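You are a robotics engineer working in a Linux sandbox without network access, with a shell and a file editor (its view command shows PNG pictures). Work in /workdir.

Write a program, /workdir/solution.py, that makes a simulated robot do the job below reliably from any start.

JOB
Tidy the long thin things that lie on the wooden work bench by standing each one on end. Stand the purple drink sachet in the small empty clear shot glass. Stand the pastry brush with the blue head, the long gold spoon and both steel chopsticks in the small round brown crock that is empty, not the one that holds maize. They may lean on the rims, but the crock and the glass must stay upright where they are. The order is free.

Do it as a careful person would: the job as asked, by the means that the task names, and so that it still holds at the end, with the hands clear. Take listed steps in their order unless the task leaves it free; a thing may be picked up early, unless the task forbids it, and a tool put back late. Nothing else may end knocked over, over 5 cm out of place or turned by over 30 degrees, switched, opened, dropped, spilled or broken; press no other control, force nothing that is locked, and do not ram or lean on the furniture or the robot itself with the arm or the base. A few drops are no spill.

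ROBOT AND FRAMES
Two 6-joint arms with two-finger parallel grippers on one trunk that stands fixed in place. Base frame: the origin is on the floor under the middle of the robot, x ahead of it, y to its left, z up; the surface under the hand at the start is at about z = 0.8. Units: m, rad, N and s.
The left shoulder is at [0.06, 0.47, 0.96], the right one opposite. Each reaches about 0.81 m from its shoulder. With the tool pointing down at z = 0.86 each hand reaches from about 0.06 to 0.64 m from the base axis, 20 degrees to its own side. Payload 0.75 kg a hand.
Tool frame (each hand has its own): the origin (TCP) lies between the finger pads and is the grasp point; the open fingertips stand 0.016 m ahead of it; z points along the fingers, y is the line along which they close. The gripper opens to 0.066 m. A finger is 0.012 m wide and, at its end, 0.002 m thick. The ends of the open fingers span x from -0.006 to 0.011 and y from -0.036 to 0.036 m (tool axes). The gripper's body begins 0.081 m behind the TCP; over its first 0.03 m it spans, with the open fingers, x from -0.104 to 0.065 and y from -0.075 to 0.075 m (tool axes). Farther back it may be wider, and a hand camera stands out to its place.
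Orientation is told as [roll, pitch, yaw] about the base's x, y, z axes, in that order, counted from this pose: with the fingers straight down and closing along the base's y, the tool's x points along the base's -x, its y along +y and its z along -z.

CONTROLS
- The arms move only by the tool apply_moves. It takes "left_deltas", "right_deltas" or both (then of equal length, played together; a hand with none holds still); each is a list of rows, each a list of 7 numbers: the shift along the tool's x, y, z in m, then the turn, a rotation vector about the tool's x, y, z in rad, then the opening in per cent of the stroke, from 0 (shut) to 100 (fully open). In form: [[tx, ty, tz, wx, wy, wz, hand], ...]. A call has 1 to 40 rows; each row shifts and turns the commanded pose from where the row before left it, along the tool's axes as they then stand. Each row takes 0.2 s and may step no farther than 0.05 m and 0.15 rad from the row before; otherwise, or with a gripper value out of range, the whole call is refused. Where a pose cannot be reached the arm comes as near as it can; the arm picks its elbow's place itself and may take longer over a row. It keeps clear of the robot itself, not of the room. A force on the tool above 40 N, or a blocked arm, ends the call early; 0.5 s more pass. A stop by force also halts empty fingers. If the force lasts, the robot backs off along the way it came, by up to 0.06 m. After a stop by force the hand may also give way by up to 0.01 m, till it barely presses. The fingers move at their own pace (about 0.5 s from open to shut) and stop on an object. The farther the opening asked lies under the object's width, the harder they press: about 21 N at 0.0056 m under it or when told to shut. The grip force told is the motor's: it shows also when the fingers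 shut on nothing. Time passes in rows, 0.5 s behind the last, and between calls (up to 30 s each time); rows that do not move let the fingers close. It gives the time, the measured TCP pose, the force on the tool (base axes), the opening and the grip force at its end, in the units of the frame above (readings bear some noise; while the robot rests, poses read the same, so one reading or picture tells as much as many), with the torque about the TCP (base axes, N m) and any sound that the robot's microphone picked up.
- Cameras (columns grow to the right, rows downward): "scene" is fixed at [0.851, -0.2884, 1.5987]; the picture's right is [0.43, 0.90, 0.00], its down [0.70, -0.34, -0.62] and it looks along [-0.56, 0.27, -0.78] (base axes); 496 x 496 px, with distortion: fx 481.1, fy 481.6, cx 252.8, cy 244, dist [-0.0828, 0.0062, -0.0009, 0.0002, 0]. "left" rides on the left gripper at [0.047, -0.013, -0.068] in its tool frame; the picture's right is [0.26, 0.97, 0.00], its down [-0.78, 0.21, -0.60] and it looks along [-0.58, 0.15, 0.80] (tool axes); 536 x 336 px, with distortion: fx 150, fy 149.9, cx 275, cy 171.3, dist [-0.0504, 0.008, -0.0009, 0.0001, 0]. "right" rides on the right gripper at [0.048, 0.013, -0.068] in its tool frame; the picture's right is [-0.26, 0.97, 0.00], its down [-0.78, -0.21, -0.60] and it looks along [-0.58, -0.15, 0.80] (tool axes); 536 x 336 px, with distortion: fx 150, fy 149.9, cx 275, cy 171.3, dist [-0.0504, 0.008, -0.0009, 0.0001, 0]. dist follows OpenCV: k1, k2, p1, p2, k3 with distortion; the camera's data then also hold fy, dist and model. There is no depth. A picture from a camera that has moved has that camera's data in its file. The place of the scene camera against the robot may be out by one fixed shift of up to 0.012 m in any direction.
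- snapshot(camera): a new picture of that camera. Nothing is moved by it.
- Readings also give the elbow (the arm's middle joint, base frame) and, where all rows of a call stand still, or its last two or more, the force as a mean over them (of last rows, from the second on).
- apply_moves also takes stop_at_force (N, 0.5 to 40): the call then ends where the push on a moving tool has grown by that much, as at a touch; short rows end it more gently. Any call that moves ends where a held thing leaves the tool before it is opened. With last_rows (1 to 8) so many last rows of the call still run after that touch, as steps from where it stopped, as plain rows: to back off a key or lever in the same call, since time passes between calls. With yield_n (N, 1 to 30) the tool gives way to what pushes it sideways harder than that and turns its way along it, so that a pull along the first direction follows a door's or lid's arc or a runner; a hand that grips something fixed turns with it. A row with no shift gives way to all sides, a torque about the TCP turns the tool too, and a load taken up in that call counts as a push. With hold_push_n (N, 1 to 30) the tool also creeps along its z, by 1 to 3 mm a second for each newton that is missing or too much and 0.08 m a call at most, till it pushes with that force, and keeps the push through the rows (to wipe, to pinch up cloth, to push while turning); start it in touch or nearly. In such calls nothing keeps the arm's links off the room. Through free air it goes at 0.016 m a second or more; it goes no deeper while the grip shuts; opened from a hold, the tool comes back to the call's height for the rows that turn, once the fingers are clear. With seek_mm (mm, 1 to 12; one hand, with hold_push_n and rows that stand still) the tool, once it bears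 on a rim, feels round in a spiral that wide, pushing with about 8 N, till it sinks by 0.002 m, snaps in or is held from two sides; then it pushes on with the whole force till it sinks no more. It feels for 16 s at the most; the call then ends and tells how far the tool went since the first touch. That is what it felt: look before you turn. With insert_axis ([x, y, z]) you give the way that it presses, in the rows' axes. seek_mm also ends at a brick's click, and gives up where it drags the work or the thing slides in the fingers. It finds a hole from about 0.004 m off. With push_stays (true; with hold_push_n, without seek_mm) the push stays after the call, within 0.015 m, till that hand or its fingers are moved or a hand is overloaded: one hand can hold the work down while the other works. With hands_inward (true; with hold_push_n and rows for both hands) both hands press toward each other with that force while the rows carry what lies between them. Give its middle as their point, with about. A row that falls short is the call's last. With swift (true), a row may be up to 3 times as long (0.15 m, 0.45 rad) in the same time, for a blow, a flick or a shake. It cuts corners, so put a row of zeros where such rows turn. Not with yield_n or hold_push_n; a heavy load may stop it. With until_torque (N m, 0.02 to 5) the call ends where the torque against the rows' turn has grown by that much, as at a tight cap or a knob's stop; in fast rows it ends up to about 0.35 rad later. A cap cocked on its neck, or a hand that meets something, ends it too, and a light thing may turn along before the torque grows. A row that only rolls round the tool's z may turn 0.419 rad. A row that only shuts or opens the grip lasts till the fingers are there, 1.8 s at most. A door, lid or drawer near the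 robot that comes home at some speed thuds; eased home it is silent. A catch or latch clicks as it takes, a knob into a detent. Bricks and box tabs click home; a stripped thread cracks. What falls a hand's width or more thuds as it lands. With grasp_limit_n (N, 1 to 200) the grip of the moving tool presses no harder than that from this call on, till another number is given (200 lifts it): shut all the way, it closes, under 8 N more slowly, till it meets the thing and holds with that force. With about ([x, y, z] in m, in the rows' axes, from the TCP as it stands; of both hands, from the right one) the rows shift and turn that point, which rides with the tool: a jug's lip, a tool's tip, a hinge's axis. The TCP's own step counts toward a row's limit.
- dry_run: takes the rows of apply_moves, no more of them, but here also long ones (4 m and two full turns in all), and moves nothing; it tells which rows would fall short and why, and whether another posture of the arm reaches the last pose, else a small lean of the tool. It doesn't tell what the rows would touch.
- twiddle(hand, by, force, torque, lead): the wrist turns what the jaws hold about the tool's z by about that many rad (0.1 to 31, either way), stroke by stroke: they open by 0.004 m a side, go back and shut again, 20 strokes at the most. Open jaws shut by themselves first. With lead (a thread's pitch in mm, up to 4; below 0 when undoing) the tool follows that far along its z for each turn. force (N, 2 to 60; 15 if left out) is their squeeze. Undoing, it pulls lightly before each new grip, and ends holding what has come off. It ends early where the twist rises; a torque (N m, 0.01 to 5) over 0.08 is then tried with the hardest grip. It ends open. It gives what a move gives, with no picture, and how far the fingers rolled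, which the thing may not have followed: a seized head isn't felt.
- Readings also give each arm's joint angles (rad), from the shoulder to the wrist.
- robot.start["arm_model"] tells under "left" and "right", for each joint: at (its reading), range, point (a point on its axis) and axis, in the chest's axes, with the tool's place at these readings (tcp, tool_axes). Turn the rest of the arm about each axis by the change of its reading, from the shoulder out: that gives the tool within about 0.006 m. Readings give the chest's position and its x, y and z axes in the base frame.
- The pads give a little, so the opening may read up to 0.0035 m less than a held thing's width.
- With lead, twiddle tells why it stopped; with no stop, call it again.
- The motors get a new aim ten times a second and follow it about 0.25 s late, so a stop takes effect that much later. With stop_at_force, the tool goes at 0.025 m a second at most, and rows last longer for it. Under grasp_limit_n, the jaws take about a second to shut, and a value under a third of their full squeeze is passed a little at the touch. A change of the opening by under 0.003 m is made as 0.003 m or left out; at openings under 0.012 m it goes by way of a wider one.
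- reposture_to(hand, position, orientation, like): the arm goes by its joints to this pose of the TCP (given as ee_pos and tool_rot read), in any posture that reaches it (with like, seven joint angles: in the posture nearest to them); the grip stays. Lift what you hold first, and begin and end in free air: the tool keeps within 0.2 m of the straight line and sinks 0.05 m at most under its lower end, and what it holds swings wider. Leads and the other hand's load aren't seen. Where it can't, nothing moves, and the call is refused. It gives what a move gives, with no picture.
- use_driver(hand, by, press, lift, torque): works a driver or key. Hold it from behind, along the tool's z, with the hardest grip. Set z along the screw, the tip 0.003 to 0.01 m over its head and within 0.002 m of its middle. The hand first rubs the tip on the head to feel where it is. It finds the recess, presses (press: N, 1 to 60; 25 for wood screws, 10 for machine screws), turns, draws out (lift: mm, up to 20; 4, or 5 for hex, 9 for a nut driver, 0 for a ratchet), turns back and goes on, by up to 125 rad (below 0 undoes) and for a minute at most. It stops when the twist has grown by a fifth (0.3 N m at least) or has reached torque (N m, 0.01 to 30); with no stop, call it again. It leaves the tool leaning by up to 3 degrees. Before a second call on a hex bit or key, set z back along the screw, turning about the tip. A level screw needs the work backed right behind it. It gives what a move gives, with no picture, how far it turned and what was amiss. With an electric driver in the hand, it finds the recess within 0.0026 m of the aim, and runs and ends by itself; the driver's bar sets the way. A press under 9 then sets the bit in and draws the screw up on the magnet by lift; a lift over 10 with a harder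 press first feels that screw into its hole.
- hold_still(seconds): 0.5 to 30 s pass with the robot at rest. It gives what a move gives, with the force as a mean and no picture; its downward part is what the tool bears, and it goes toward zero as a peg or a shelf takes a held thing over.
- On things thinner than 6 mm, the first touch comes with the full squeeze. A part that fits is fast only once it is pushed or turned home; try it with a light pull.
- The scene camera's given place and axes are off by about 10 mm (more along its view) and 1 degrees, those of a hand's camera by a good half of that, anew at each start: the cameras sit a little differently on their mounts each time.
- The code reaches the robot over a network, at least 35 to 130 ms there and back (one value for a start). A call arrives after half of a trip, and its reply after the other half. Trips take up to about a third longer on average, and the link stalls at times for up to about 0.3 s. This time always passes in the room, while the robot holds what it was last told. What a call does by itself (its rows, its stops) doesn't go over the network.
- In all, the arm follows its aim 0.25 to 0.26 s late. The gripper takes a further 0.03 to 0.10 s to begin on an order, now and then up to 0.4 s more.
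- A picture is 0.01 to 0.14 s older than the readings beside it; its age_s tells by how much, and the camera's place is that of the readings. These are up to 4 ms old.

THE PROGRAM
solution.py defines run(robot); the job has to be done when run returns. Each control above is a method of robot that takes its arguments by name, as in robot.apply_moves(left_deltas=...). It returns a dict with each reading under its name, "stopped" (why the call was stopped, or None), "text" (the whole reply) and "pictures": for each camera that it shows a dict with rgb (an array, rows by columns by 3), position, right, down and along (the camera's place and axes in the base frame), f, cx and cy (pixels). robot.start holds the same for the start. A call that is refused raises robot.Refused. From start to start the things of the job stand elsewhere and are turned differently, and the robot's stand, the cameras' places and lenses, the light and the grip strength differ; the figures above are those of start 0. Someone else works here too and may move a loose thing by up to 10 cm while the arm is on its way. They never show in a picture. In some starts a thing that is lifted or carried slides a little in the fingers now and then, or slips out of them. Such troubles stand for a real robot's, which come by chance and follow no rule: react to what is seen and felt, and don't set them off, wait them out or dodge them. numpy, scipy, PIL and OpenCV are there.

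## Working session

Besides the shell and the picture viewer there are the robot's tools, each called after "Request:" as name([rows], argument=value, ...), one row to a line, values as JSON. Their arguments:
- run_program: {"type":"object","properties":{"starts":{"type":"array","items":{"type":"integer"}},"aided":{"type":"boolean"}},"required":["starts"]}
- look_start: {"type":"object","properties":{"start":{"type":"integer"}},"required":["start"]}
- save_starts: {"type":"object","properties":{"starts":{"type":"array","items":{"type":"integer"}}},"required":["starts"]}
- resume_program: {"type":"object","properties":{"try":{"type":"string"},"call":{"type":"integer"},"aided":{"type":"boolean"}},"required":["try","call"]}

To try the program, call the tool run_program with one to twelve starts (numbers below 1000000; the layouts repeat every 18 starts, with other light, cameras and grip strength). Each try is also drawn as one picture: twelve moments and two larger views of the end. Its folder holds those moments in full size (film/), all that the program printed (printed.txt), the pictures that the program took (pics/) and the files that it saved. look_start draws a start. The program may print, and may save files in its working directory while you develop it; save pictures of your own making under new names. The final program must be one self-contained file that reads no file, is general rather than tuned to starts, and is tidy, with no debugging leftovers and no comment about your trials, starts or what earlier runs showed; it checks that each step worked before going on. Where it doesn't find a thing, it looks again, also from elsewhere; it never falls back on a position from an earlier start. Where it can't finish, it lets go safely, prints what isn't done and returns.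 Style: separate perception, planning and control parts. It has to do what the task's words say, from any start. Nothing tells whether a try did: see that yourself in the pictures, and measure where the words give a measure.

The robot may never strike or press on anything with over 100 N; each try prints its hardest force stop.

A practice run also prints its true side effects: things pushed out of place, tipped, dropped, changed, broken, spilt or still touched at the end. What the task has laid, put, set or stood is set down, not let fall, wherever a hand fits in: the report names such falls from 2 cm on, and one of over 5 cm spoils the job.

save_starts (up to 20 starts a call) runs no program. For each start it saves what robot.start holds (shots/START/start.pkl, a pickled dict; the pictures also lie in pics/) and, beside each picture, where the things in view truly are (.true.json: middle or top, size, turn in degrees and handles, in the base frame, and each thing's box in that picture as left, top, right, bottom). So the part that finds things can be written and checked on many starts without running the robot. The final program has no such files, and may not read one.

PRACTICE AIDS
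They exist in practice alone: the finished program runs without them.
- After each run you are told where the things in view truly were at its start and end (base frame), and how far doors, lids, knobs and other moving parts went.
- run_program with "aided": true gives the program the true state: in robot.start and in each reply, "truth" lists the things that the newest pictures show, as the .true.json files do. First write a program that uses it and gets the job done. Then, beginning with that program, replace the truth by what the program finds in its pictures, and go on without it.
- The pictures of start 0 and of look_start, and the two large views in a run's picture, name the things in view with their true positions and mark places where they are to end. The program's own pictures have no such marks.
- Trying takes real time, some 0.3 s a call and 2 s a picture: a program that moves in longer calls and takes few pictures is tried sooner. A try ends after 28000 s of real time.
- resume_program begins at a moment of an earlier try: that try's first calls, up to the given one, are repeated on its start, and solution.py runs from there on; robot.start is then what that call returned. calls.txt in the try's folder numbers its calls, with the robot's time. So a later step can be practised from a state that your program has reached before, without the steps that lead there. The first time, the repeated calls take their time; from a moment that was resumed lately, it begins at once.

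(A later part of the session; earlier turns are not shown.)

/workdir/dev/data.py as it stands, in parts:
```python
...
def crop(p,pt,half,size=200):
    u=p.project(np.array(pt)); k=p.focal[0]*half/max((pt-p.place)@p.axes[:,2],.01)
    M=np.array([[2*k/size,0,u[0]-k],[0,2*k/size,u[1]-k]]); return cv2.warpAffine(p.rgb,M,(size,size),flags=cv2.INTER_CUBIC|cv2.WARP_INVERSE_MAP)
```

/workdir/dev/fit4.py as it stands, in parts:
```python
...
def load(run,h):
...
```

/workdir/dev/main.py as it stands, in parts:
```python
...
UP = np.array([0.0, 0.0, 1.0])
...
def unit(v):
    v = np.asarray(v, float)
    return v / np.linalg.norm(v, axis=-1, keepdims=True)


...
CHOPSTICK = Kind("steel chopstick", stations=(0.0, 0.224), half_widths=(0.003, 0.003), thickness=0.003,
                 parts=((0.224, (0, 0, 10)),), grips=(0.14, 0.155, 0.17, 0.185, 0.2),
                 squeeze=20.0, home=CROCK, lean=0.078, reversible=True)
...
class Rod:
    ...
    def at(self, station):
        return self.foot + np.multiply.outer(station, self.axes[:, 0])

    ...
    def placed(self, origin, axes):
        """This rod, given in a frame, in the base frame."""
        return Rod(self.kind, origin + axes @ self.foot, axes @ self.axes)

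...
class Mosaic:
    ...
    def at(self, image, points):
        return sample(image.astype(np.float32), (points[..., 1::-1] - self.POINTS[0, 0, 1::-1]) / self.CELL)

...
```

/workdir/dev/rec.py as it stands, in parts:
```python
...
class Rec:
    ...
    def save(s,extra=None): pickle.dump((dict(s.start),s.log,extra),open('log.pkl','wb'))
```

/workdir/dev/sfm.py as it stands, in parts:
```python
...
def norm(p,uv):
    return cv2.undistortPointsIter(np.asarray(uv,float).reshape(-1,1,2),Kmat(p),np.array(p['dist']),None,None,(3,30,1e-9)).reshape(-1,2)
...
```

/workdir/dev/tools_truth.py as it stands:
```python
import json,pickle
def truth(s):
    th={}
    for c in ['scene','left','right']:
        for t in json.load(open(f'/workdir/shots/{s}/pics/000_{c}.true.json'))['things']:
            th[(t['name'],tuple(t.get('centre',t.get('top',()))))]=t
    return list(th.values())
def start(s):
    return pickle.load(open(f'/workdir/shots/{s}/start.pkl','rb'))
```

Request:
run_program(starts=[500,501,502,503,504,505,506,507,508,509,510,511])

```text
start 500: the program ran to its end; ended at 426 s after 187 calls; force stops 0; side effects: none; picture: runs/031_start500/film.png
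truly, at the start (base frame, m): drink sachet middle [0.466, -0.197, 0.804], turned -55.0 degrees; shot top [0.578, -0.108, 0.808], turned -170.0 degrees; pastry brush middle [0.401, -0.421, 0.806], turned 39.0 degrees; crock top [0.453, -0.044, 0.805], turned -13.0 degrees; long spoon middle [0.5, 0.359, 0.802], turned -9.0 degrees; steel chopstick middle [0.45, -0.28, 0.802], turned -180.0 degrees; steel chopstick middle [0.46, 0.117, 0.802], turned -44.0 degrees; small crock middle [0.453, -0.044, 0.851], turned -13.0 degrees; garlic clove middle [0.604, -0.425, 0.81], turned 90.0 degrees; stone mortar middle [0.665, -0.27, 0.843], turned 90.0 degrees; side dish plate middle [0.62, -0.425, 0.81], turned 90.0 degrees; garlic clove middle [0.628, -0.425, 0.81], turned 90.0 degrees; wooden pestle middle [0.715, -0.385, 0.895], turned 90.0 degrees; small glass middle [0.577, -0.108, 0.828], turned -170.0 degrees; tea cup middle [0.675, -0.13, 0.833], turned 90.0 degrees; rice wine bowl middle [0.63, 0.092, 0.823], turned 90.0 degrees
truly, at the end (base frame, m): drink sachet middle [0.587, -0.093, 0.867], turned 54.0 degrees; shot top [0.578, -0.108, 0.808], turned -170.0 degrees; pastry brush middle [0.485, -0.033, 0.907], turned -167.0 degrees; crock top [0.453, -0.044, 0.805], turned -13.0 degrees; long spoon middle [0.42, -0.029, 0.908], turned -31.0 degrees; steel chopstick middle [0.457, -0.077, 0.898], turned -84.0 degrees; steel chopstick middle [0.46, -0.006, 0.917], turned -99.0 degrees; garlic clove middle [0.604, -0.425, 0.81], turned 90.0 degrees; side dish plate middle [0.62, -0.425, 0.81], turned 90.0 degrees; garlic clove middle [0.628, -0.425, 0.81], turned 90.0 degrees
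truly, parts that move: hand vacuum power button slides from 0 (shut) to 2 (open) mm: -0 at the start, -0 to -0 on the way, -0 at the end
Done: each thing was seen to stand in its vessel.

start 501: the program ran to its end; ended at 416 s after 182 calls; force stops 0; side effects: none; picture: runs/031_start501/film.png
truly, at the start (base frame, m): drink sachet middle [0.48, -0.18, 0.804], turned -180.0 degrees; shot top [0.488, -0.128, 0.808], turned -5.0 degrees; pastry brush middle [0.447, -0.419, 0.806], turned 45.0 degrees; long spoon middle [0.455, 0.421, 0.802], turned 91.0 degrees; steel chopstick middle [0.466, -0.281, 0.802], turned -180.0 degrees; steel chopstick middle [0.424, 0.209, 0.802], turned -25.0 degrees; small crock middle [0.464, -0.007, 0.851], turned -92.0 degrees; small glass middle [0.489, -0.128, 0.828], turned -5.0 degrees; rice wine bowl middle [0.63, 0.142, 0.823], turned 90.0 degrees; stone mortar middle [0.665, -0.22, 0.843], turned 90.0 degrees; steel cup middle [0.655, 0.01, 0.839], turned 90.0 degrees; garlic clove middle [0.604, -0.375, 0.81], turned 90.0 degrees; soybean measuring cup middle [0.635, 0.27, 0.85], turned -90.0 degrees; side dish plate middle [0.62, -0.375, 0.81], turned 90.0 degrees; garlic clove middle [0.628, -0.375, 0.81], turned 90.0 degrees; tea cup middle [0.675, -0.08, 0.833], turned 90.0 degrees
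truly, at the end (base frame, m): drink sachet middle [0.487, -0.112, 0.868], turned 95.0 degrees; shot top [0.488, -0.128, 0.808], turned -5.0 degrees; pastry brush middle [0.496, 0.002, 0.906], turned -165.0 degrees; crock top [0.464, -0.007, 0.805], turned -92.0 degrees; long spoon middle [0.428, 0.0, 0.908], turned -10.0 degrees; steel chopstick middle [0.449, -0.039, 0.916], turned -99.0 degrees; steel chopstick middle [0.462, 0.032, 0.916], turned -79.0 degrees; garlic clove middle [0.604, -0.375, 0.81], turned 90.0 degrees
truly, parts that move: hand vacuum power button slides from 0 (shut) to 2 (open) mm: -0 at the start, -0 to -0 on the way, -0 at the end
Not confirmed: a steel chopstick was let go in the crock, but wasn't seen there afterwards.

start 502: the program ran to its end; ended at 430 s after 197 calls; force stops 0; side effects: none; picture: runs/031_start502/film.png
truly, at the start (base frame, m): drink sachet middle [0.448, -0.181, 0.804], turned 126.0 degrees; shot top [0.536, -0.167, 0.808], turned 166.0 degrees; pastry brush middle [0.472, -0.387, 0.806], turned -51.0 degrees; long spoon middle [0.399, 0.324, 0.802], turned -74.0 degrees; steel chopstick middle [0.364, -0.225, 0.802], turned 86.0 degrees; steel chopstick middle [0.46, 0.2, 0.802], turned -180.0 degrees; small crock middle [0.45, -0.008, 0.851], turned 128.0 degrees; rice wine bowl middle [0.63, 0.092, 0.823], turned 90.0 degrees; small glass middle [0.535, -0.167, 0.828], turned 166.0 degrees; soybean measuring cup middle [0.635, 0.22, 0.85], turned -90.0 degrees; steel cup middle [0.655, -0.04, 0.839], turned 90.0 degrees; tea cup middle [0.675, -0.13, 0.833], turned 90.0 degrees; fresh tofu block middle [0.763, 0.065, 0.828]
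truly, at the end (base frame, m): drink sachet middle [0.558, -0.168, 0.867], turned 178.0 degrees; shot top [0.541, -0.166, 0.808], turned 170.0 degrees; pastry brush middle [0.481, 0.005, 0.907], turned -167.0 degrees; crock top [0.45, -0.008, 0.805], turned 128.0 degrees; long spoon middle [0.413, -0.001, 0.907], turned -15.0 degrees; steel chopstick middle [0.458, -0.043, 0.916], turned -69.0 degrees; steel chopstick middle [0.45, 0.028, 0.917], turned 87.0 degrees; garlic clove middle [0.604, -0.425, 0.81], turned 90.0 degrees; side dish plate middle [0.62, -0.425, 0.81], turned 90.0 degrees; garlic clove middle [0.628, -0.425, 0.81], turned 90.0 degrees
truly, parts that move: hand vacuum power button slides from 0 (shut) to 2 (open) mm: -0 at the start, -0 to -0 on the way, -0 at the end
Setback with the long spoon: a move was stopped (stopped in row 21 (left hand): the held thing left the tool; the commanded pose is now the measured one).
Done: each thing was seen to stand in its vessel.

start 503: the program ran to its end; ended at 416 s after 174 calls; force stops 0; side effects: none; picture: runs/031_start503/film.png
truly, at the start (base frame, m): drink sachet middle [0.48, -0.18, 0.804], turned -180.0 degrees; shot top [0.516, -0.109, 0.808], turned 59.0 degrees; pastry brush middle [0.39, -0.357, 0.806], turned 67.0 degrees; long spoon middle [0.393, 0.345, 0.802], turned -27.0 degrees; steel chopstick middle [0.467, -0.226, 0.802], turned 172.0 degrees; steel chopstick middle [0.421, 0.13, 0.802], turned 2.0 degrees; small crock middle [0.477, 0.013, 0.851], turned -14.0 degrees; small glass middle [0.517, -0.108, 0.828], turned 59.0 degrees; rice wine bowl middle [0.63, 0.142, 0.823], turned 90.0 degrees; steel cup middle [0.655, 0.01, 0.839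], turned 90.0 degrees; soybean measuring cup middle [0.635, 0.27, 0.85], turned -90.0 degrees; tea cup middle [0.675, -0.08, 0.833], turned 90.0 degrees; stone mortar middle [0.665, -0.22, 0.843], turned 90.0 degrees; garlic clove middle [0.604, -0.375, 0.81], turned 90.0 degrees; side dish plate middle [0.62, -0.375, 0.81], turned 90.0 degrees; garlic clove middle [0.628, -0.375, 0.81], turned 90.0 degrees
truly, at the end (base frame, m): drink sachet middle [0.519, -0.092, 0.867], turned 78.0 degrees; shot top [0.516, -0.109, 0.808], turned 60.0 degrees; pastry brush middle [0.506, 0.028, 0.907], turned -162.0 degrees; crock top [0.477, 0.013, 0.805], turned -14.0 degrees; long spoon middle [0.441, 0.022, 0.906], turned -16.0 degrees; steel chopstick middle [0.467, -0.024, 0.916], turned -113.0 degrees; steel chopstick middle [0.477, 0.049, 0.917], turned -94.0 degrees; garlic clove middle [0.604, -0.375, 0.81], turned 90.0 degrees
truly, parts that move: hand vacuum power button slides from 0 (shut) to 2 (open) mm: -0 at the start, -0 to -0 on the way, -0 at the end
Done: each thing was seen to stand in its vessel.

start 504: the program ran to its end; ended at 412 s after 174 calls; force stops 0; side effects: none; picture: runs/031_start504/film.png
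truly, at the start (base frame, m): drink sachet middle [0.514, -0.194, 0.804], turned 4.0 degrees; shot top [0.53, -0.099, 0.808], turned -3.0 degrees; pastry brush middle [0.376, -0.348, 0.806], turned -54.0 degrees; long spoon middle [0.434, 0.209, 0.802], turned 5.0 degrees; steel chopstick middle [0.456, -0.228, 0.802], turned 3.0 degrees; steel chopstick middle [0.402, 0.147, 0.802], turned -8.0 degrees; small crock middle [0.415, -0.089, 0.851], turned -8.0 degrees; garlic clove middle [0.604, -0.375, 0.81], turned 90.0 degrees; side dish plate middle [0.62, -0.375, 0.81], turned 90.0 degrees; garlic clove middle [0.628, -0.375, 0.81], turned 90.0 degrees; wooden pestle middle [0.715, -0.335, 0.895], turned 90.0 degrees; stone mortar middle [0.665, -0.22, 0.843], turned 90.0 degrees; small glass middle [0.531, -0.099, 0.828], turned -3.0 degrees; rice wine bowl middle [0.63, 0.142, 0.823], turned 90.0 degrees; steel cup middle [0.655, 0.01, 0.839], turned 90.0 degrees; tea cup middle [0.675, -0.08, 0.833], turned 90.0 degrees
truly, at the end (base frame, m): drink sachet middle [0.535, -0.083, 0.867], turned -108.0 degrees; shot top [0.53, -0.099, 0.808], turned -3.0 degrees; pastry brush middle [0.447, -0.084, 0.907], turned -160.0 degrees; crock top [0.415, -0.089, 0.805], turned -9.0 degrees; long spoon middle [0.385, -0.072, 0.908], turned -27.0 degrees; steel chopstick middle [0.415, -0.126, 0.917], turned 101.0 degrees; steel chopstick middle [0.418, -0.049, 0.915], turned -88.0 degrees; hand vacuum power button middle [0.456, 0.8, 0.897], slid to -0.0 (shut 0.0, open 0.002); garlic clove middle [0.604, -0.375, 0.81], turned 90.0 degrees
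truly, parts that move: hand vacuum power button slides from 0 (shut) to 2 (open) mm: -0 at the start, -0 to -0 on the way, -0 at the end
Done: each thing was seen to stand in its vessel.

start 505: the program ran to its end; ended at 406 s after 176 calls; force stops 0; side effects: none; picture: runs/031_start505/film.png
truly, at the start (base frame, m): drink sachet middle [0.444, -0.189, 0.804], turned -162.0 degrees; shot top [0.574, -0.007, 0.808], turned -144.0 degrees; pastry brush middle [0.356, -0.374, 0.806], turned 127.0 degrees; long spoon middle [0.408, 0.353, 0.802], turned 46.0 degrees; steel chopstick middle [0.45, -0.23, 0.802], turned -180.0 degrees; steel chopstick middle [0.44, 0.143, 0.802], turned 58.0 degrees; small crock middle [0.429, -0.072, 0.851], turned 169.0 degrees; small glass middle [0.573, -0.007, 0.828], turned -144.0 degrees; rice wine bowl middle [0.63, 0.142, 0.823], turned 90.0 degrees; steel cup middle [0.655, 0.01, 0.839], turned 90.0 degrees; soybean measuring cup middle [0.635, 0.27, 0.85], turned -90.0 degrees; tea cup middle [0.675, -0.08, 0.833], turned 90.0 degrees
truly, at the end (base frame, m): drink sachet middle [0.587, 0.005, 0.867], turned 45.0 degrees; shot top [0.574, -0.007, 0.808], turned -144.0 degrees; pastry brush middle [0.462, -0.07, 0.907], turned -175.0 degrees; crock top [0.429, -0.072, 0.805], turned 169.0 degrees; long spoon middle [0.4, -0.052, 0.908], turned -30.0 degrees; steel chopstick middle [0.425, -0.04, 0.898], turned 89.0 degrees; steel chopstick middle [0.435, -0.037, 0.898], turned -98.0 degrees; hand vacuum power button middle [0.455, 0.8, 0.897], slid to -0.0 (shut 0.0, open 0.002); garlic clove middle [0.604, -0.375, 0.81], turned 90.0 degrees
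truly, parts that move: hand vacuum power button slides from 0 (shut) to 2 (open) mm: -0 at the start, -0 to -0 on the way, -0 at the end
Done: each thing was seen to stand in its vessel.

start 506: the program ran to its end; ended at 397 s after 181 calls; force stops 0; side effects: none; picture: runs/031_start506/film.png
truly, at the start (base frame, m): drink sachet middle [0.395, -0.147, 0.804], turned -95.0 degrees; shot top [0.52, -0.118, 0.808], turned 60.0 degrees; pastry brush middle [0.43, -0.38, 0.806], turned -21.0 degrees; long spoon middle [0.423, 0.409, 0.802], turned -35.0 degrees; steel chopstick middle [0.45, -0.23, 0.802], turned -180.0 degrees; steel chopstick middle [0.38, 0.234, 0.802], turned 3.0 degrees; small crock middle [0.468, 0.061, 0.851], turned -18.0 degrees; small glass middle [0.521, -0.117, 0.828], turned 60.0 degrees; rice wine bowl middle [0.63, 0.142, 0.823], turned 90.0 degrees; steel cup middle [0.655, 0.01, 0.839], turned 90.0 degrees; soybean measuring cup middle [0.635, 0.27, 0.85], turned -90.0 degrees; tea cup middle [0.675, -0.08, 0.833], turned 90.0 degrees
truly, at the end (base frame, m): drink sachet middle [0.537, -0.122, 0.867], turned -9.0 degrees; shot top [0.52, -0.118, 0.808], turned 60.0 degrees; pastry brush middle [0.5, 0.069, 0.906], turned -160.0 degrees; crock top [0.468, 0.061, 0.805], turned -18.0 degrees; long spoon middle [0.432, 0.062, 0.908], turned -3.0 degrees; steel chopstick middle [0.458, 0.027, 0.898], turned -90.0 degrees; steel chopstick middle [0.464, 0.096, 0.917], turned -87.0 degrees; garlic clove middle [0.604, -0.375, 0.81], turned 90.0 degrees; side dish plate middle [0.62, -0.375, 0.81], turned 90.0 degrees
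truly, parts that move: hand vacuum power button slides from 0 (shut) to 2 (open) mm: -0 at the start, -0 to -0 on the way, -0 at the end
Done: each thing was seen to stand in its vessel.

start 507: the program ran to its end; ended at 464 s after 199 calls; force stops 0; side effects: none; picture: runs/031_start507/film.png
truly, at the start (base frame, m): drink sachet middle [0.447, -0.194, 0.804], turned -32.0 degrees; shot top [0.55, -0.16, 0.808], turned 90.0 degrees; pastry brush middle [0.36, -0.418, 0.806], turned 123.0 degrees; long spoon middle [0.454, 0.342, 0.802], turned 55.0 degrees; steel chopstick middle [0.437, -0.267, 0.802], turned 176.0 degrees; steel chopstick middle [0.431, 0.112, 0.802], turned -141.0 degrees; small crock middle [0.53, -0.05, 0.851], turned 90.0 degrees; small glass middle [0.55, -0.159, 0.828], turned 90.0 degrees; rice wine bowl middle [0.63, 0.092, 0.823], turned 90.0 degrees; steel cup middle [0.655, -0.04, 0.839], turned 90.0 degrees; soybean measuring cup middle [0.635, 0.22, 0.85], turned -90.0 degrees; stone mortar middle [0.665, -0.27, 0.843], turned 90.0 degrees; garlic clove middle [0.604, -0.425, 0.81], turned 90.0 degrees; tea cup middle [0.675, -0.13, 0.833], turned 90.0 degrees; side dish plate middle [0.62, -0.425, 0.81], turned 90.0 degrees; garlic clove middle [0.628, -0.425, 0.81], turned 90.0 degrees
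truly, at the end (base frame, m): drink sachet middle [0.558, -0.145, 0.867], turned -121.0 degrees; shot top [0.55, -0.16, 0.808], turned 90.0 degrees; pastry brush middle [0.561, -0.04, 0.908], turned -164.0 degrees; crock top [0.53, -0.05, 0.805], turned 90.0 degrees; long spoon middle [0.499, -0.033, 0.909], turned -30.0 degrees; steel chopstick middle [0.528, -0.088, 0.917], turned -83.0 degrees; steel chopstick middle [0.529, -0.012, 0.916], turned 105.0 degrees; hand vacuum power button middle [0.455, 0.75, 0.897], slid to -0.0 (shut 0.0, open 0.002); garlic clove middle [0.604, -0.425, 0.81], turned 90.0 degrees; side dish plate middle [0.62, -0.425, 0.81], turned 90.0 degrees; hand vacuum middle [0.536, 0.75, 0.821], turned -180.0 degrees; garlic clove middle [0.628, -0.425, 0.81], turned 90.0 degrees
truly, parts that move: hand vacuum power button slides from 0 (shut) to 2 (open) mm: -0 at the start, -0 to -0 on the way, -0 at the end
Not confirmed: a steel chopstick was let go in the crock, but wasn't seen there afterwards.

start 508: the program ran to its end; ended at 405 s after 186 calls; force stops 0; side effects: none; picture: runs/031_start508/film.png
truly, at the start (base frame, m): drink sachet middle [0.37, -0.136, 0.804], turned 114.0 degrees; shot top [0.462, -0.184, 0.808], turned 152.0 degrees; pastry brush middle [0.407, -0.395, 0.806], turned -33.0 degrees; long spoon middle [0.366, 0.426, 0.802], turned 51.0 degrees; steel chopstick middle [0.408, -0.278, 0.802], turned 3.0 degrees; steel chopstick middle [0.387, 0.186, 0.802], turned -2.0 degrees; small glass middle [0.461, -0.183, 0.828], turned 152.0 degrees; small crock middle [0.463, 0.076, 0.851], turned 60.0 degrees; garlic clove middle [0.604, -0.375, 0.81], turned 90.0 degrees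; stone mortar middle [0.665, -0.22, 0.843], turned 90.0 degrees; side dish plate middle [0.62, -0.375, 0.81], turned 90.0 degrees; garlic clove middle [0.628, -0.375, 0.81], turned 90.0 degrees; wooden pestle middle [0.715, -0.335, 0.895], turned 90.0 degrees; tea cup middle [0.675, -0.08, 0.833], turned 90.0 degrees; rice wine bowl middle [0.63, 0.142, 0.823], turned 90.0 degrees
truly, at the end (base frame, m): drink sachet middle [0.477, -0.192, 0.867], turned 149.0 degrees; shot top [0.462, -0.184, 0.808], turned 152.0 degrees; pastry brush middle [0.495, 0.085, 0.907], turned -160.0 degrees; crock top [0.463, 0.076, 0.805], turned 60.0 degrees; long spoon middle [0.429, 0.09, 0.908], turned -19.0 degrees; steel chopstick middle [0.454, 0.043, 0.899], turned 87.0 degrees; steel chopstick middle [0.473, 0.044, 0.898], turned 104.0 degrees; hand vacuum power button middle [0.455, 0.8, 0.897], slid to -0.0 (shut 0.0, open 0.002); garlic clove middle [0.604, -0.375, 0.81], turned 90.0 degrees
truly, parts that move: hand vacuum power button slides from 0 (shut) to 2 (open) mm: -0 at the start, -0 to -0 on the way, -0 at the end
Done: each thing was seen to stand in its vessel.

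start 509: the program ran to its end; ended at 422 s after 187 calls; force stops 0; side effects: none; picture: runs/031_start509/film.png
truly, at the start (base frame, m): drink sachet middle [0.516, -0.102, 0.804], turned -105.0 degrees; shot top [0.628, 0.072, 0.808], turned -92.0 degrees; pastry brush middle [0.49, -0.256, 0.806], turned -17.0 degrees; long spoon middle [0.413, 0.423, 0.802], turned 116.0 degrees; steel chopstick middle [0.5, -0.18, 0.802], turned -180.0 degrees; steel chopstick middle [0.444, 0.271, 0.802], turned -12.0 degrees; small crock middle [0.495, 0.146, 0.851], turned -103.0 degrees; small glass middle [0.628, 0.071, 0.828], turned -92.0 degrees; rice wine bowl middle [0.68, 0.192, 0.823], turned 90.0 degrees; soybean measuring cup middle [0.685, 0.32, 0.85], turned -90.0 degrees; stone mortar middle [0.715, -0.17, 0.843], turned 90.0 degrees; tea cup middle [0.725, -0.03, 0.833], turned 90.0 degrees; steel cup middle [0.705, 0.06, 0.839], turned 90.0 degrees; garlic clove middle [0.654, -0.325, 0.81], turned 90.0 degrees; side dish plate middle [0.67, -0.325, 0.81], turned 90.0 degrees
truly, at the end (base frame, m): drink sachet middle [0.612, 0.066, 0.867], turned -158.0 degrees; shot top [0.628, 0.072, 0.808], turned -91.0 degrees; pastry brush middle [0.483, 0.115, 0.907], turned 73.0 degrees; crock top [0.495, 0.146, 0.805], turned -103.0 degrees; long spoon middle [0.504, 0.181, 0.908], turned -108.0 degrees; steel chopstick middle [0.461, 0.137, 0.917], turned -139.0 degrees; steel chopstick middle [0.462, 0.16, 0.917], turned -9.0 degrees
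Done: each thing was seen to stand in its vessel.

start 510: the program ran to its end; ended at 406 s after 174 calls; force stops 0; side effects: none; picture: runs/031_start510/film.png
truly, at the start (base frame, m): drink sachet middle [0.495, -0.23, 0.804], turned -170.0 degrees; shot top [0.572, -0.056, 0.808], turned -12.0 degrees; pastry brush middle [0.409, -0.451, 0.806], turned 10.0 degrees; long spoon middle [0.317, 0.304, 0.802], turned -88.0 degrees; steel chopstick middle [0.45, -0.28, 0.802], turned -180.0 degrees; steel chopstick middle [0.478, 0.13, 0.802], turned -129.0 degrees; small crock middle [0.412, -0.071, 0.851], turned -42.0 degrees; small glass middle [0.573, -0.056, 0.828], turned -12.0 degrees; rice wine bowl middle [0.63, 0.092, 0.823], turned 90.0 degrees; stone mortar middle [0.665, -0.27, 0.843], turned 90.0 degrees; garlic clove middle [0.604, -0.425, 0.81], turned 90.0 degrees; steel cup middle [0.655, -0.04, 0.839], turned 90.0 degrees; side dish plate middle [0.62, -0.425, 0.81], turned 90.0 degrees; soybean measuring cup middle [0.635, 0.22, 0.85], turned -90.0 degrees; garlic clove middle [0.628, -0.425, 0.81], turned 90.0 degrees; tea cup middle [0.675, -0.13, 0.833], turned 90.0 degrees
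truly, at the end (base frame, m): drink sachet middle [0.579, -0.04, 0.867], turned 71.0 degrees; shot top [0.572, -0.056, 0.808], turned -13.0 degrees; pastry brush middle [0.445, -0.064, 0.907], turned -160.0 degrees; crock top [0.412, -0.071, 0.805], turned -42.0 degrees; long spoon middle [0.38, -0.063, 0.902], turned -23.0 degrees; steel chopstick middle [0.416, -0.109, 0.916], turned -68.0 degrees; steel chopstick middle [0.421, -0.036, 0.917], turned 72.0 degrees; garlic clove middle [0.604, -0.425, 0.81], turned 90.0 degrees; side dish plate middle [0.62, -0.425, 0.81], turned 90.0 degrees; garlic clove middle [0.628, -0.425, 0.81], turned 90.0 degrees
truly, parts that move: hand vacuum power button slides from 0 (shut) to 2 (open) mm: -0 at the start, -0 to -0 on the way, -0 at the end
Done: each thing was seen to stand in its vessel.

start 511: the program ran to its end; ended at 507 s after 236 calls; force stops 0; side effects: none; picture: runs/031_start511/film.png
truly, at the start (base frame, m): drink sachet middle [0.404, -0.044, 0.804], turned 94.0 degrees; shot top [0.548, -0.145, 0.808], turned 98.0 degrees; pastry brush middle [0.373, -0.267, 0.806], turned 2.0 degrees; long spoon middle [0.395, 0.412, 0.802], turned -124.0 degrees; steel chopstick middle [0.422, -0.181, 0.802], turned -4.0 degrees; steel chopstick middle [0.392, 0.244, 0.802], turned -14.0 degrees; small crock middle [0.53, 0.05, 0.851], turned 90.0 degrees; small glass middle [0.548, -0.144, 0.828], turned 98.0 degrees; rice wine bowl middle [0.63, 0.192, 0.823], turned 90.0 degrees; steel cup middle [0.655, 0.06, 0.839], turned 90.0 degrees; soybean measuring cup middle [0.635, 0.32, 0.85], turned -90.0 degrees; garlic clove middle [0.604, -0.325, 0.81], turned 90.0 degrees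; tea cup middle [0.675, -0.03, 0.833], turned 90.0 degrees; stone mortar middle [0.665, -0.17, 0.843], turned 90.0 degrees; side dish plate middle [0.62, -0.325, 0.81], turned 90.0 degrees; garlic clove middle [0.628, -0.325, 0.81], turned 90.0 degrees
truly, at the end (base frame, m): drink sachet middle [0.564, -0.146, 0.868], turned 176.0 degrees; shot top [0.549, -0.145, 0.808], turned 99.0 degrees; pastry brush middle [0.551, 0.077, 0.905], turned -117.0 degrees; crock top [0.53, 0.05, 0.805], turned 90.0 degrees; long spoon middle [0.494, 0.055, 0.909], turned -10.0 degrees; steel chopstick middle [0.528, 0.009, 0.911], turned 91.0 degrees; steel chopstick middle [0.497, 0.028, 0.912], turned 20.0 degrees
truly, parts that move: hand vacuum power button slides from 0 (shut) to 2 (open) mm: -0 at the start, -0 to -0 on the way, -0 at the end
Setback with the steel chopstick: something is in its way down.
Done: each thing was seen to stand in its vessel.
```

```bash
cd /workdir; cat > dev/ends.py <<'E'
import glob,sys
from PIL import Image,ImageDraw
ds=sorted(glob.glob(f'/workdir/runs/{sys.argv[1]}_start*')); o=Image.new('RGB',(4*400,330*((len(ds)+3)//4)))
for i,d in enumerate(ds):
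    m=Image.open(sorted(glob.glob(d+'/film/*.png'))[-1]).convert('RGB'); w,h=m.size
    m=m.crop((int(w*.27),int(h*.36),int(w*.63),int(h*.36+w*.36*330/400))).resize((400,330),Image.LANCZOS); ImageDraw.Draw(m).text((4,4),d[-3:],fill='red'); o.paste(m,(i%4*400,i//4*330))
o.save('/tmp/a.png')
E
python dev/ends.py 031; cd dev; cat > t_skid.py <<'E'
from sets import *
for f in sorted(glob.glob('../runs/02[3-9]*/log.pkl')+glob.glob('../runs/0[3-9]*/log.pkl')+glob.glob('../runs/01[67]*/log.pkl')):
    if len(sys.argv)>1 and f[8:11]<sys.argv[1]: continue
    s,log,x=pickle.load(open(f,'rb')); ev=x['ev']
    for i,e in enumerate(ev):
        if e[0]=='standing' and e[4].kind.name==CHOPSTICK.name and ev[i-1][0]=='held':
            st=e[4]; g=next(q for q in ev[i::-1] if q[0]=='plan')[3]
            c=[np.array(t['centre']) for q in ev[:i+1] for t in q[2] if t['name']=='small crock'][-1]
            get=lambda tr:[np.array(t['centre']) for t in tr if t['name']==CHOPSTICK.name]
            A,B=get(ev[i-1][2]),get(e[2])
            if not A or not B: continue
            a=min(A,key=lambda p:np.linalg.norm(p-st.middle)); oth=[p for p in A if p is not a]
            b=max([p for p in B if p[2]>.85] or B,key=lambda p:min([np.linalg.norm(p-q) for q in oth],default=0))
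            u=unit(st.axes[:,0]*[1,1,0]); F=np.stack([u,np.cross(UP,u),UP],-1); c=c*[1,1,0]
            hp=ev[i-1][3][0].placed(*ev[i-1][5]); grip=hp.at(g.station)+(c-np.r_[e[5].centre,0]); foot=grip+(a-grip)*g.station/(g.station-.112)
            print(f[8:-8],e[1],'s%.0f tw%3.0f'%(1000*g.station,np.degrees(np.arccos(np.clip(-unit(st.axes[:2,2])@u[:2],-1,1)))),'plan',np.round(1000*(st.middle-np.r_[e[5].centre,0])@F),'pre',np.round(1000*(a-c)@F),'seenfoot',np.round(1000*(hp.foot-np.r_[e[5].centre,0])@F),'post',np.round(1000*(b-c)@F),'SKID'*int(b[2]<.91))
E
python t_skid.py
```

```text
016_start293 226 s200 tw 40 plan [ 33.  -0. 919.] pre [ 32.   1. 921.] seenfoot [ 23.   0. 807.] post [ 35. -14. 904.] SKID
016_start293 250 s185 tw160 plan [ 34.   0. 919.] pre [ 34.  -1. 919.] seenfoot [ 24.  -0. 809.] post [ 35.   4. 917.] 
016_start296 199 s140 tw160 plan [ 34.   0. 919.] pre [ 31.   1. 917.] seenfoot [ 21.   0. 807.] post [ 38.   7. 916.] 
016_start296 225 s140 tw160 plan [ 34.   0. 919.] pre [ 32.   1. 919.] seenfoot [ 23.   0. 808.] post [ 40.   7. 907.] SKID
016_start297 201 s140 tw160 plan [ 34.  -0. 919.] pre [ 33.   2. 920.] seenfoot [ 24.   2. 807.] post [ 35.   7. 916.] 
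016_start297 223 s140 tw160 plan [ 34.   0. 919.] pre [ 33.  -2. 917.] seenfoot [ 22.  -2. 807.] post [ 38.  10. 916.] 
016_start302 223 s200 tw  0 plan [ 35.   0. 919.] pre [ 37.  -0. 920.] seenfoot [ 31.  -2. 806.] post [ 38.   1. 917.] 
016_start302 246 s200 tw160 plan [ 34.  -0. 919.] pre [ 35.   3. 920.] seenfoot [  1.  11. 809.] post [ 38.  -1. 916.] 
017_start293 205 s155 tw160 plan [ 34.   0. 919.] pre [ 34.   1. 922.] seenfoot [ 22.  -1. 808.] post [ 33.   5. 897.] SKID
017_start293 234 s200 tw180 plan [ 35.   0. 919.] pre [ 16.  -5. 926.] seenfoot [-35.  -3. 823.] post [ 34.  -5. 901.] SKID
017_start294 216 s140 tw160 plan [ 34.   0. 919.] pre [ 36.   0. 918.] seenfoot [ 24.   0. 808.] post [ 38.   5. 916.] 
017_start294 283 s185 tw160 plan [ 34.  -0. 919.] pre [ 35.   1. 918.] seenfoot [ 25.  -0. 809.] post [ 35.   1. 917.] 
017_start298 192 s170 tw160 plan [ 34.   0. 919.] pre [ 34.   0. 918.] seenfoot [ 26.  -1. 806.] post [ 35.   4. 917.] 
017_start298 216 s200 tw 40 plan [ 33.  -0. 919.] pre [ 33.   1. 920.] seenfoot [ 23.  -0. 807.] post [ 36.   1. 916.] 
017_start300 246 s140 tw160 plan [ 34.  -0. 919.] pre [ 31.   1. 919.] seenfoot [ 24.   3. 805.] post [ 35.   3. 917.] 
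017_start300 273 s140 tw160 plan [ 34.  -0. 919.] pre [ 34.   0. 917.] seenfoot [ 27.   1. 814.] post [ 35.  -5. 916.] 
023_start1040 145 s155 tw160 plan [ 34.   0. 919.] pre [ 35.  -1. 917.] seenfoot [ 26.  -1. 807.] post [ 38.   4. 917.] 
023_start1040 171 s200 tw160 plan [ 34.   0. 919.] pre [ 35.   2. 918.] seenfoot [ 25.  -1. 807.] post [ 35.   2. 917.] 
023_start1048 166 s155 tw160 plan [ 34.   0. 919.] pre [ 32.   0. 917.] seenfoot [ 22.   1. 806.] post [ 36.  -2. 917.] 
023_start1048 190 s170 tw160 plan [ 34.   0. 919.] pre [ 33.   0. 922.] seenfoot [ 19.  -1. 809.] post [ 37.   1. 916.] 
023_start1049 190 s155 tw160 plan [ 34.   0. 919.] pre [ 34.   0. 917.] seenfoot [ 38.   4. 807.] post [ 36.   0. 917.] 
023_start1049 214 s170 tw180 plan [ 35.   0. 919.] pre [ 34.  -1. 918.] seenfoot [ 26.   1. 806.] post [ 38.  -1. 917.] 
023_start14 146 s155 tw160 plan [ 34.  -0. 919.] pre [ 32.  -2. 921.] seenfoot [ 22.  -2. 809.] post [ 34.   4. 897.] SKID
023_start14 169 s185 tw160 plan [ 34.   0. 919.] pre [ 35.   1. 920.] seenfoot [ 28.   2. 806.] post [ 36.  -2. 917.] 
023_start308 138 s140 tw160 plan [ 34.   0. 919.] pre [ 35.   0. 921.] seenfoot [ 30.  -1. 806.] post [ 36.  -5. 916.] 
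023_start308 161 s185 tw160 plan [ 34.   0. 919.] pre [ 35.   2. 917.] seenfoot [ 27.  -0. 806.] post [ 35.   4. 917.] 
023_start8 143 s140 tw160 plan [ 34.   0. 919.] pre [ 33.  -0. 918.] seenfoot [ 26.   0. 807.] post [ 35.   4. 916.] 
023_start8 169 s200 tw 40 plan [ 33.   0. 919.] pre [ 31.   0. 917.] seenfoot [ 24.   1. 806.] post [ 36.  -2. 916.] 
026_start406 135 s200 tw 40 plan [ 33.   0. 919.] pre [ 35.  -1. 929.] seenfoot [ 27.  -1. 817.] post [ 33.  21. 912.] 
026_start406 159 s200 tw180 plan [ 35.   0. 919.] pre [ 35.   0. 920.] seenfoot [ 28.   0. 808.] post [ 35.   0. 917.] 
026_start408 147 s170 tw160 plan [ 34.   0. 919.] pre [ 35.  -1. 919.] seenfoot [ 28.   1. 806.] post [ 36.   4. 917.] 
026_start408 171 s200 tw160 plan [ 34.  -0. 919.] pre [ 34.  -0. 919.] seenfoot [ 22.  -1. 808.] post [ 36.   4. 917.] Traceback (most recent call last):
  File "/workdir/dev/t_skid.py", line 8, in <module>
    c=[np.array(t['centre']) for q in ev[:i+1] for t in q[2] if t['name']=='small crock'][-1]
                                                        ~^^^
TypeError: 'NoneType' object is not iterable
```

View /tmp/a.png

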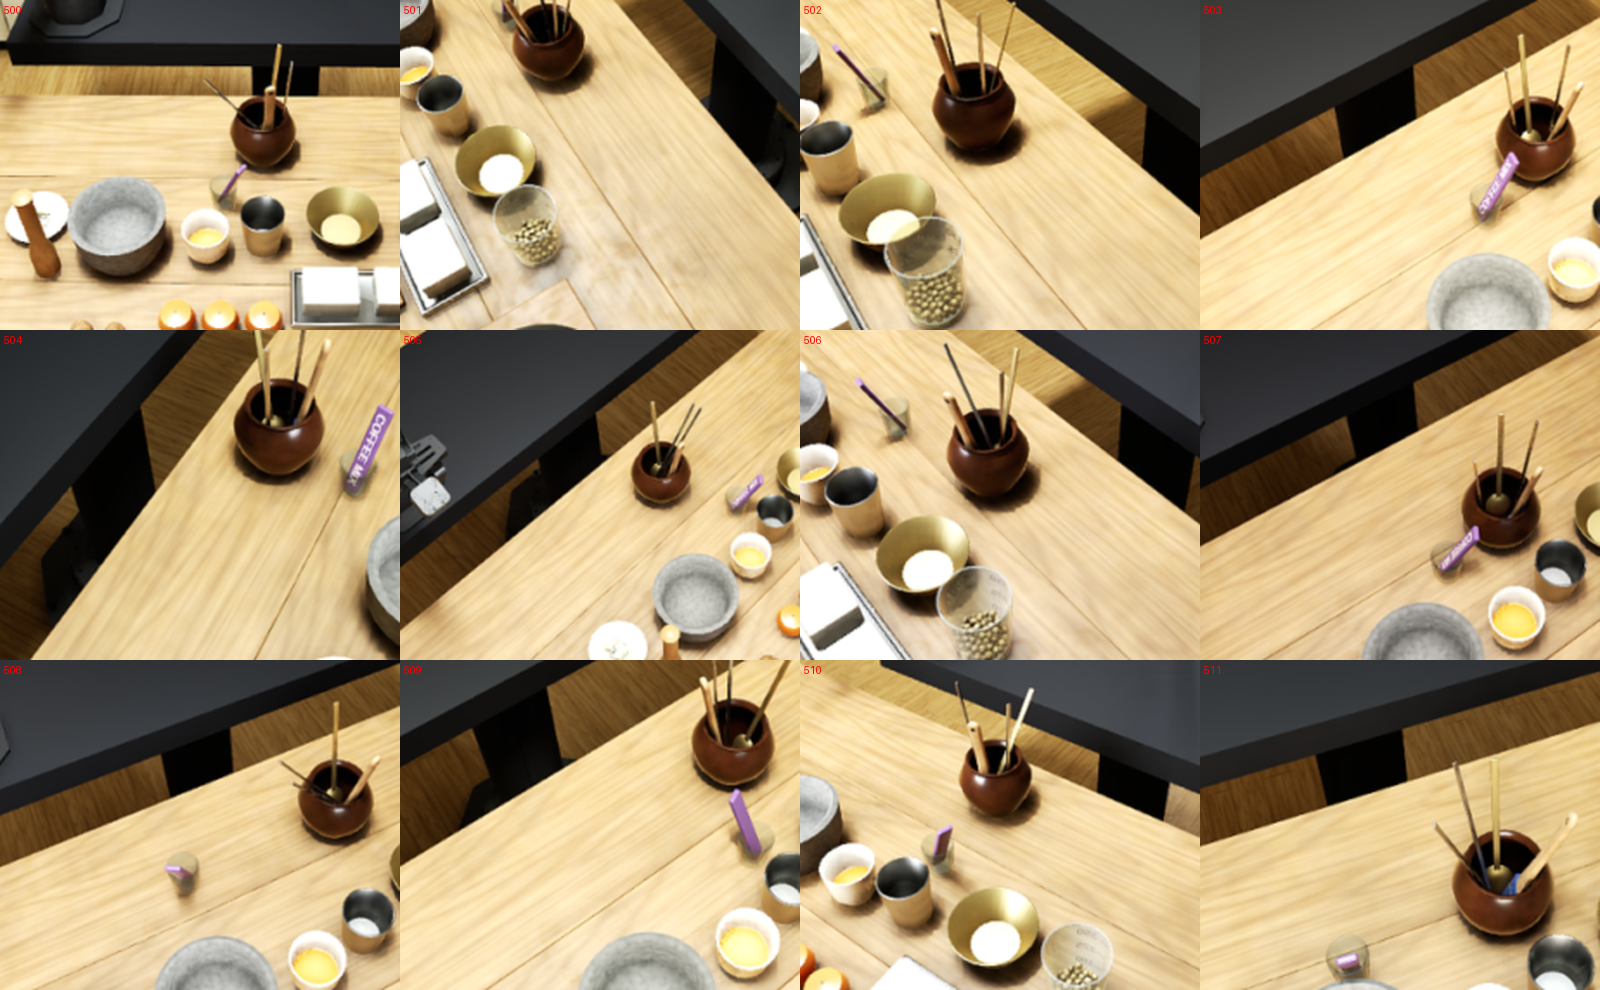

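```bash
cd /workdir; for n in 501 507; do ls runs/031_start$n/pics | grep png | tail -n +39 | sed 's/.png//' | tr '\n' ' '; echo; done
```

```text
138_right 142_right 147_right 153_left 158_left 163_left 166_left 171_left 179_right 183_right 190_right 193_right 196_right 199_right 201_right 203_right 205_right 207_right 210_right 212_right 214_right 
140_right 146_right 153_left 157_left 163_left 166_left 171_left 178_right 183_right 188_right 191_right 195_right 197_right 199_right 201_right 203_right 206_right 208_right 210_right 212_right 215_right 217_right 219_right 221_right 224_right 226_right 228_right 230_right 233_right 
```

```bash
cd /workdir; python - <<'E'
from PIL import Image
fs=['501/pics/179_right','501/pics/193_right','507/pics/178_right','507/pics/191_right']
ims=[Image.open('runs/031_start'+f+'.png').convert('RGB').resize((804,504),Image.BICUBIC) for f in fs]
o=Image.new('RGB',(1608,1008))
for i,m in enumerate(ims): o.paste(m,((i%2)*804,(i//2)*504))
o.save('/tmp/a.png')
E
```

```text
(no output)
```

View /tmp/a.png

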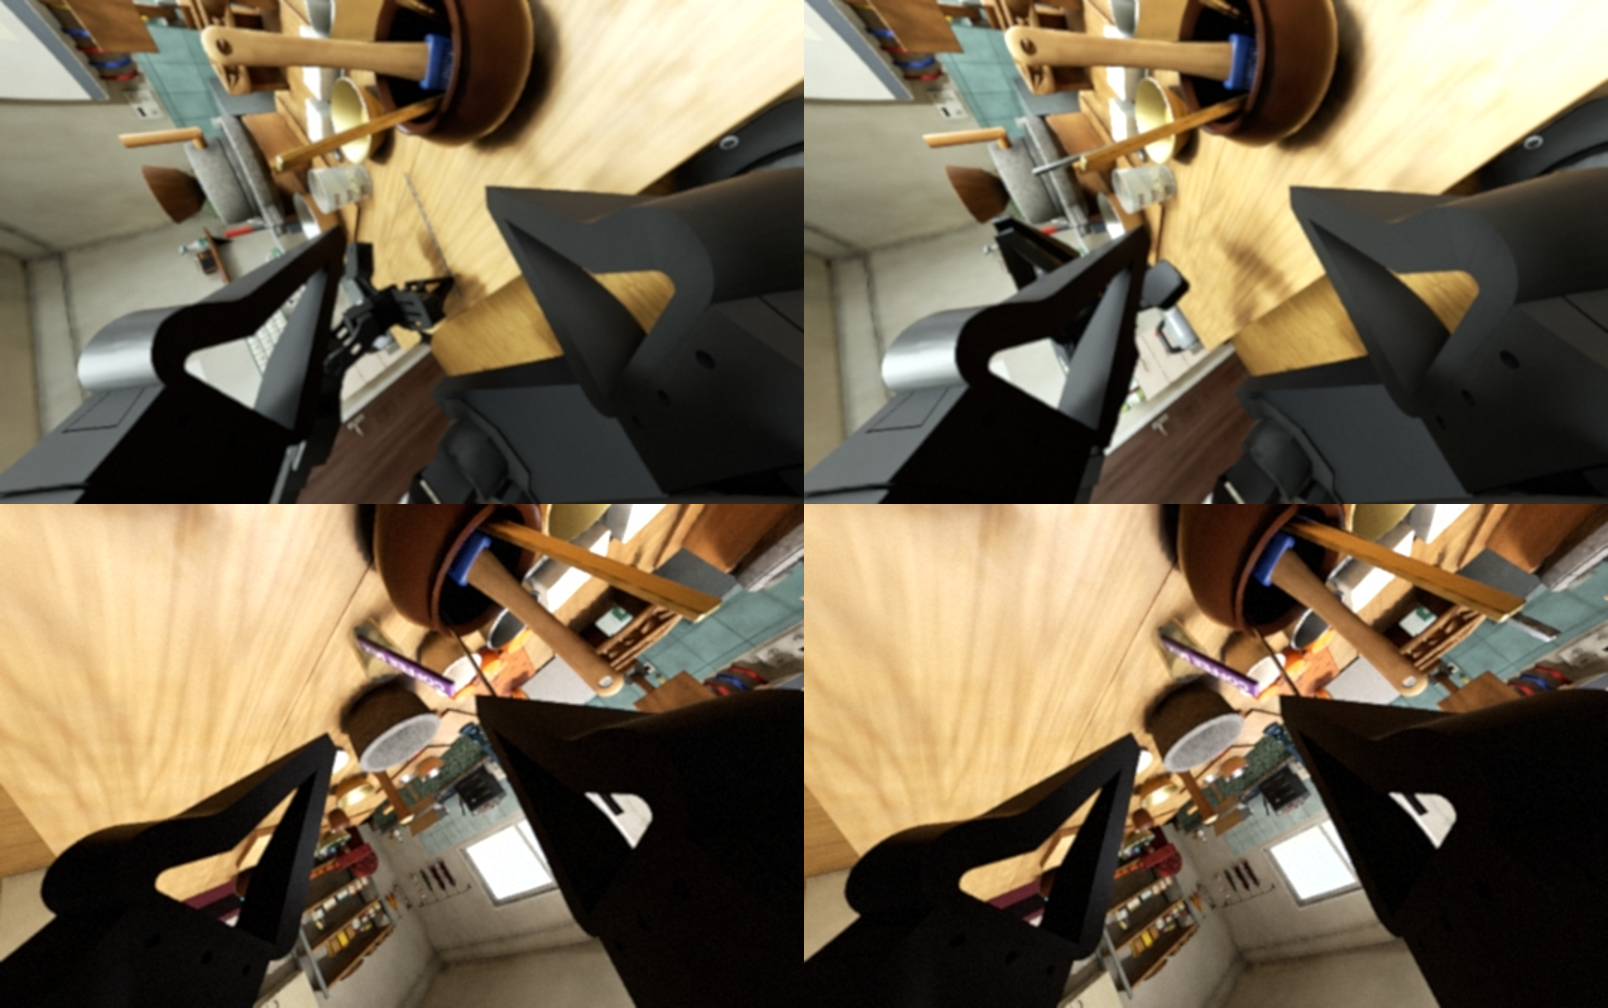

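Request:
save_starts(starts=[500,501,502,503,504,505,506,507,508,509,510,511])

```text
shots/500: start.pkl, pics/000_scene.true.json, pics/000_right.true.json, pics/000_left.true.json
shots/501: start.pkl, pics/000_scene.true.json, pics/000_right.true.json, pics/000_left.true.json
shots/502: start.pkl, pics/000_scene.true.json, pics/000_right.true.json, pics/000_left.true.json
shots/503: start.pkl, pics/000_scene.true.json, pics/000_right.true.json, pics/000_left.true.json
shots/504: start.pkl, pics/000_scene.true.json, pics/000_right.true.json, pics/000_left.true.json
shots/505: start.pkl, pics/000_scene.true.json, pics/000_right.true.json, pics/000_left.true.json
shots/506: start.pkl, pics/000_scene.true.json, pics/000_right.true.json, pics/000_left.true.json
shots/507: start.pkl, pics/000_scene.true.json, pics/000_right.true.json, pics/000_left.true.json
shots/508: start.pkl, pics/000_scene.true.json, pics/000_right.true.json, pics/000_left.true.json
shots/509: start.pkl, pics/000_scene.true.json, pics/000_right.true.json, pics/000_left.true.json
shots/510: start.pkl, pics/000_scene.true.json, pics/000_right.true.json, pics/000_left.true.json
shots/511: start.pkl, pics/000_scene.true.json, pics/000_right.true.json, pics/000_left.true.json
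```

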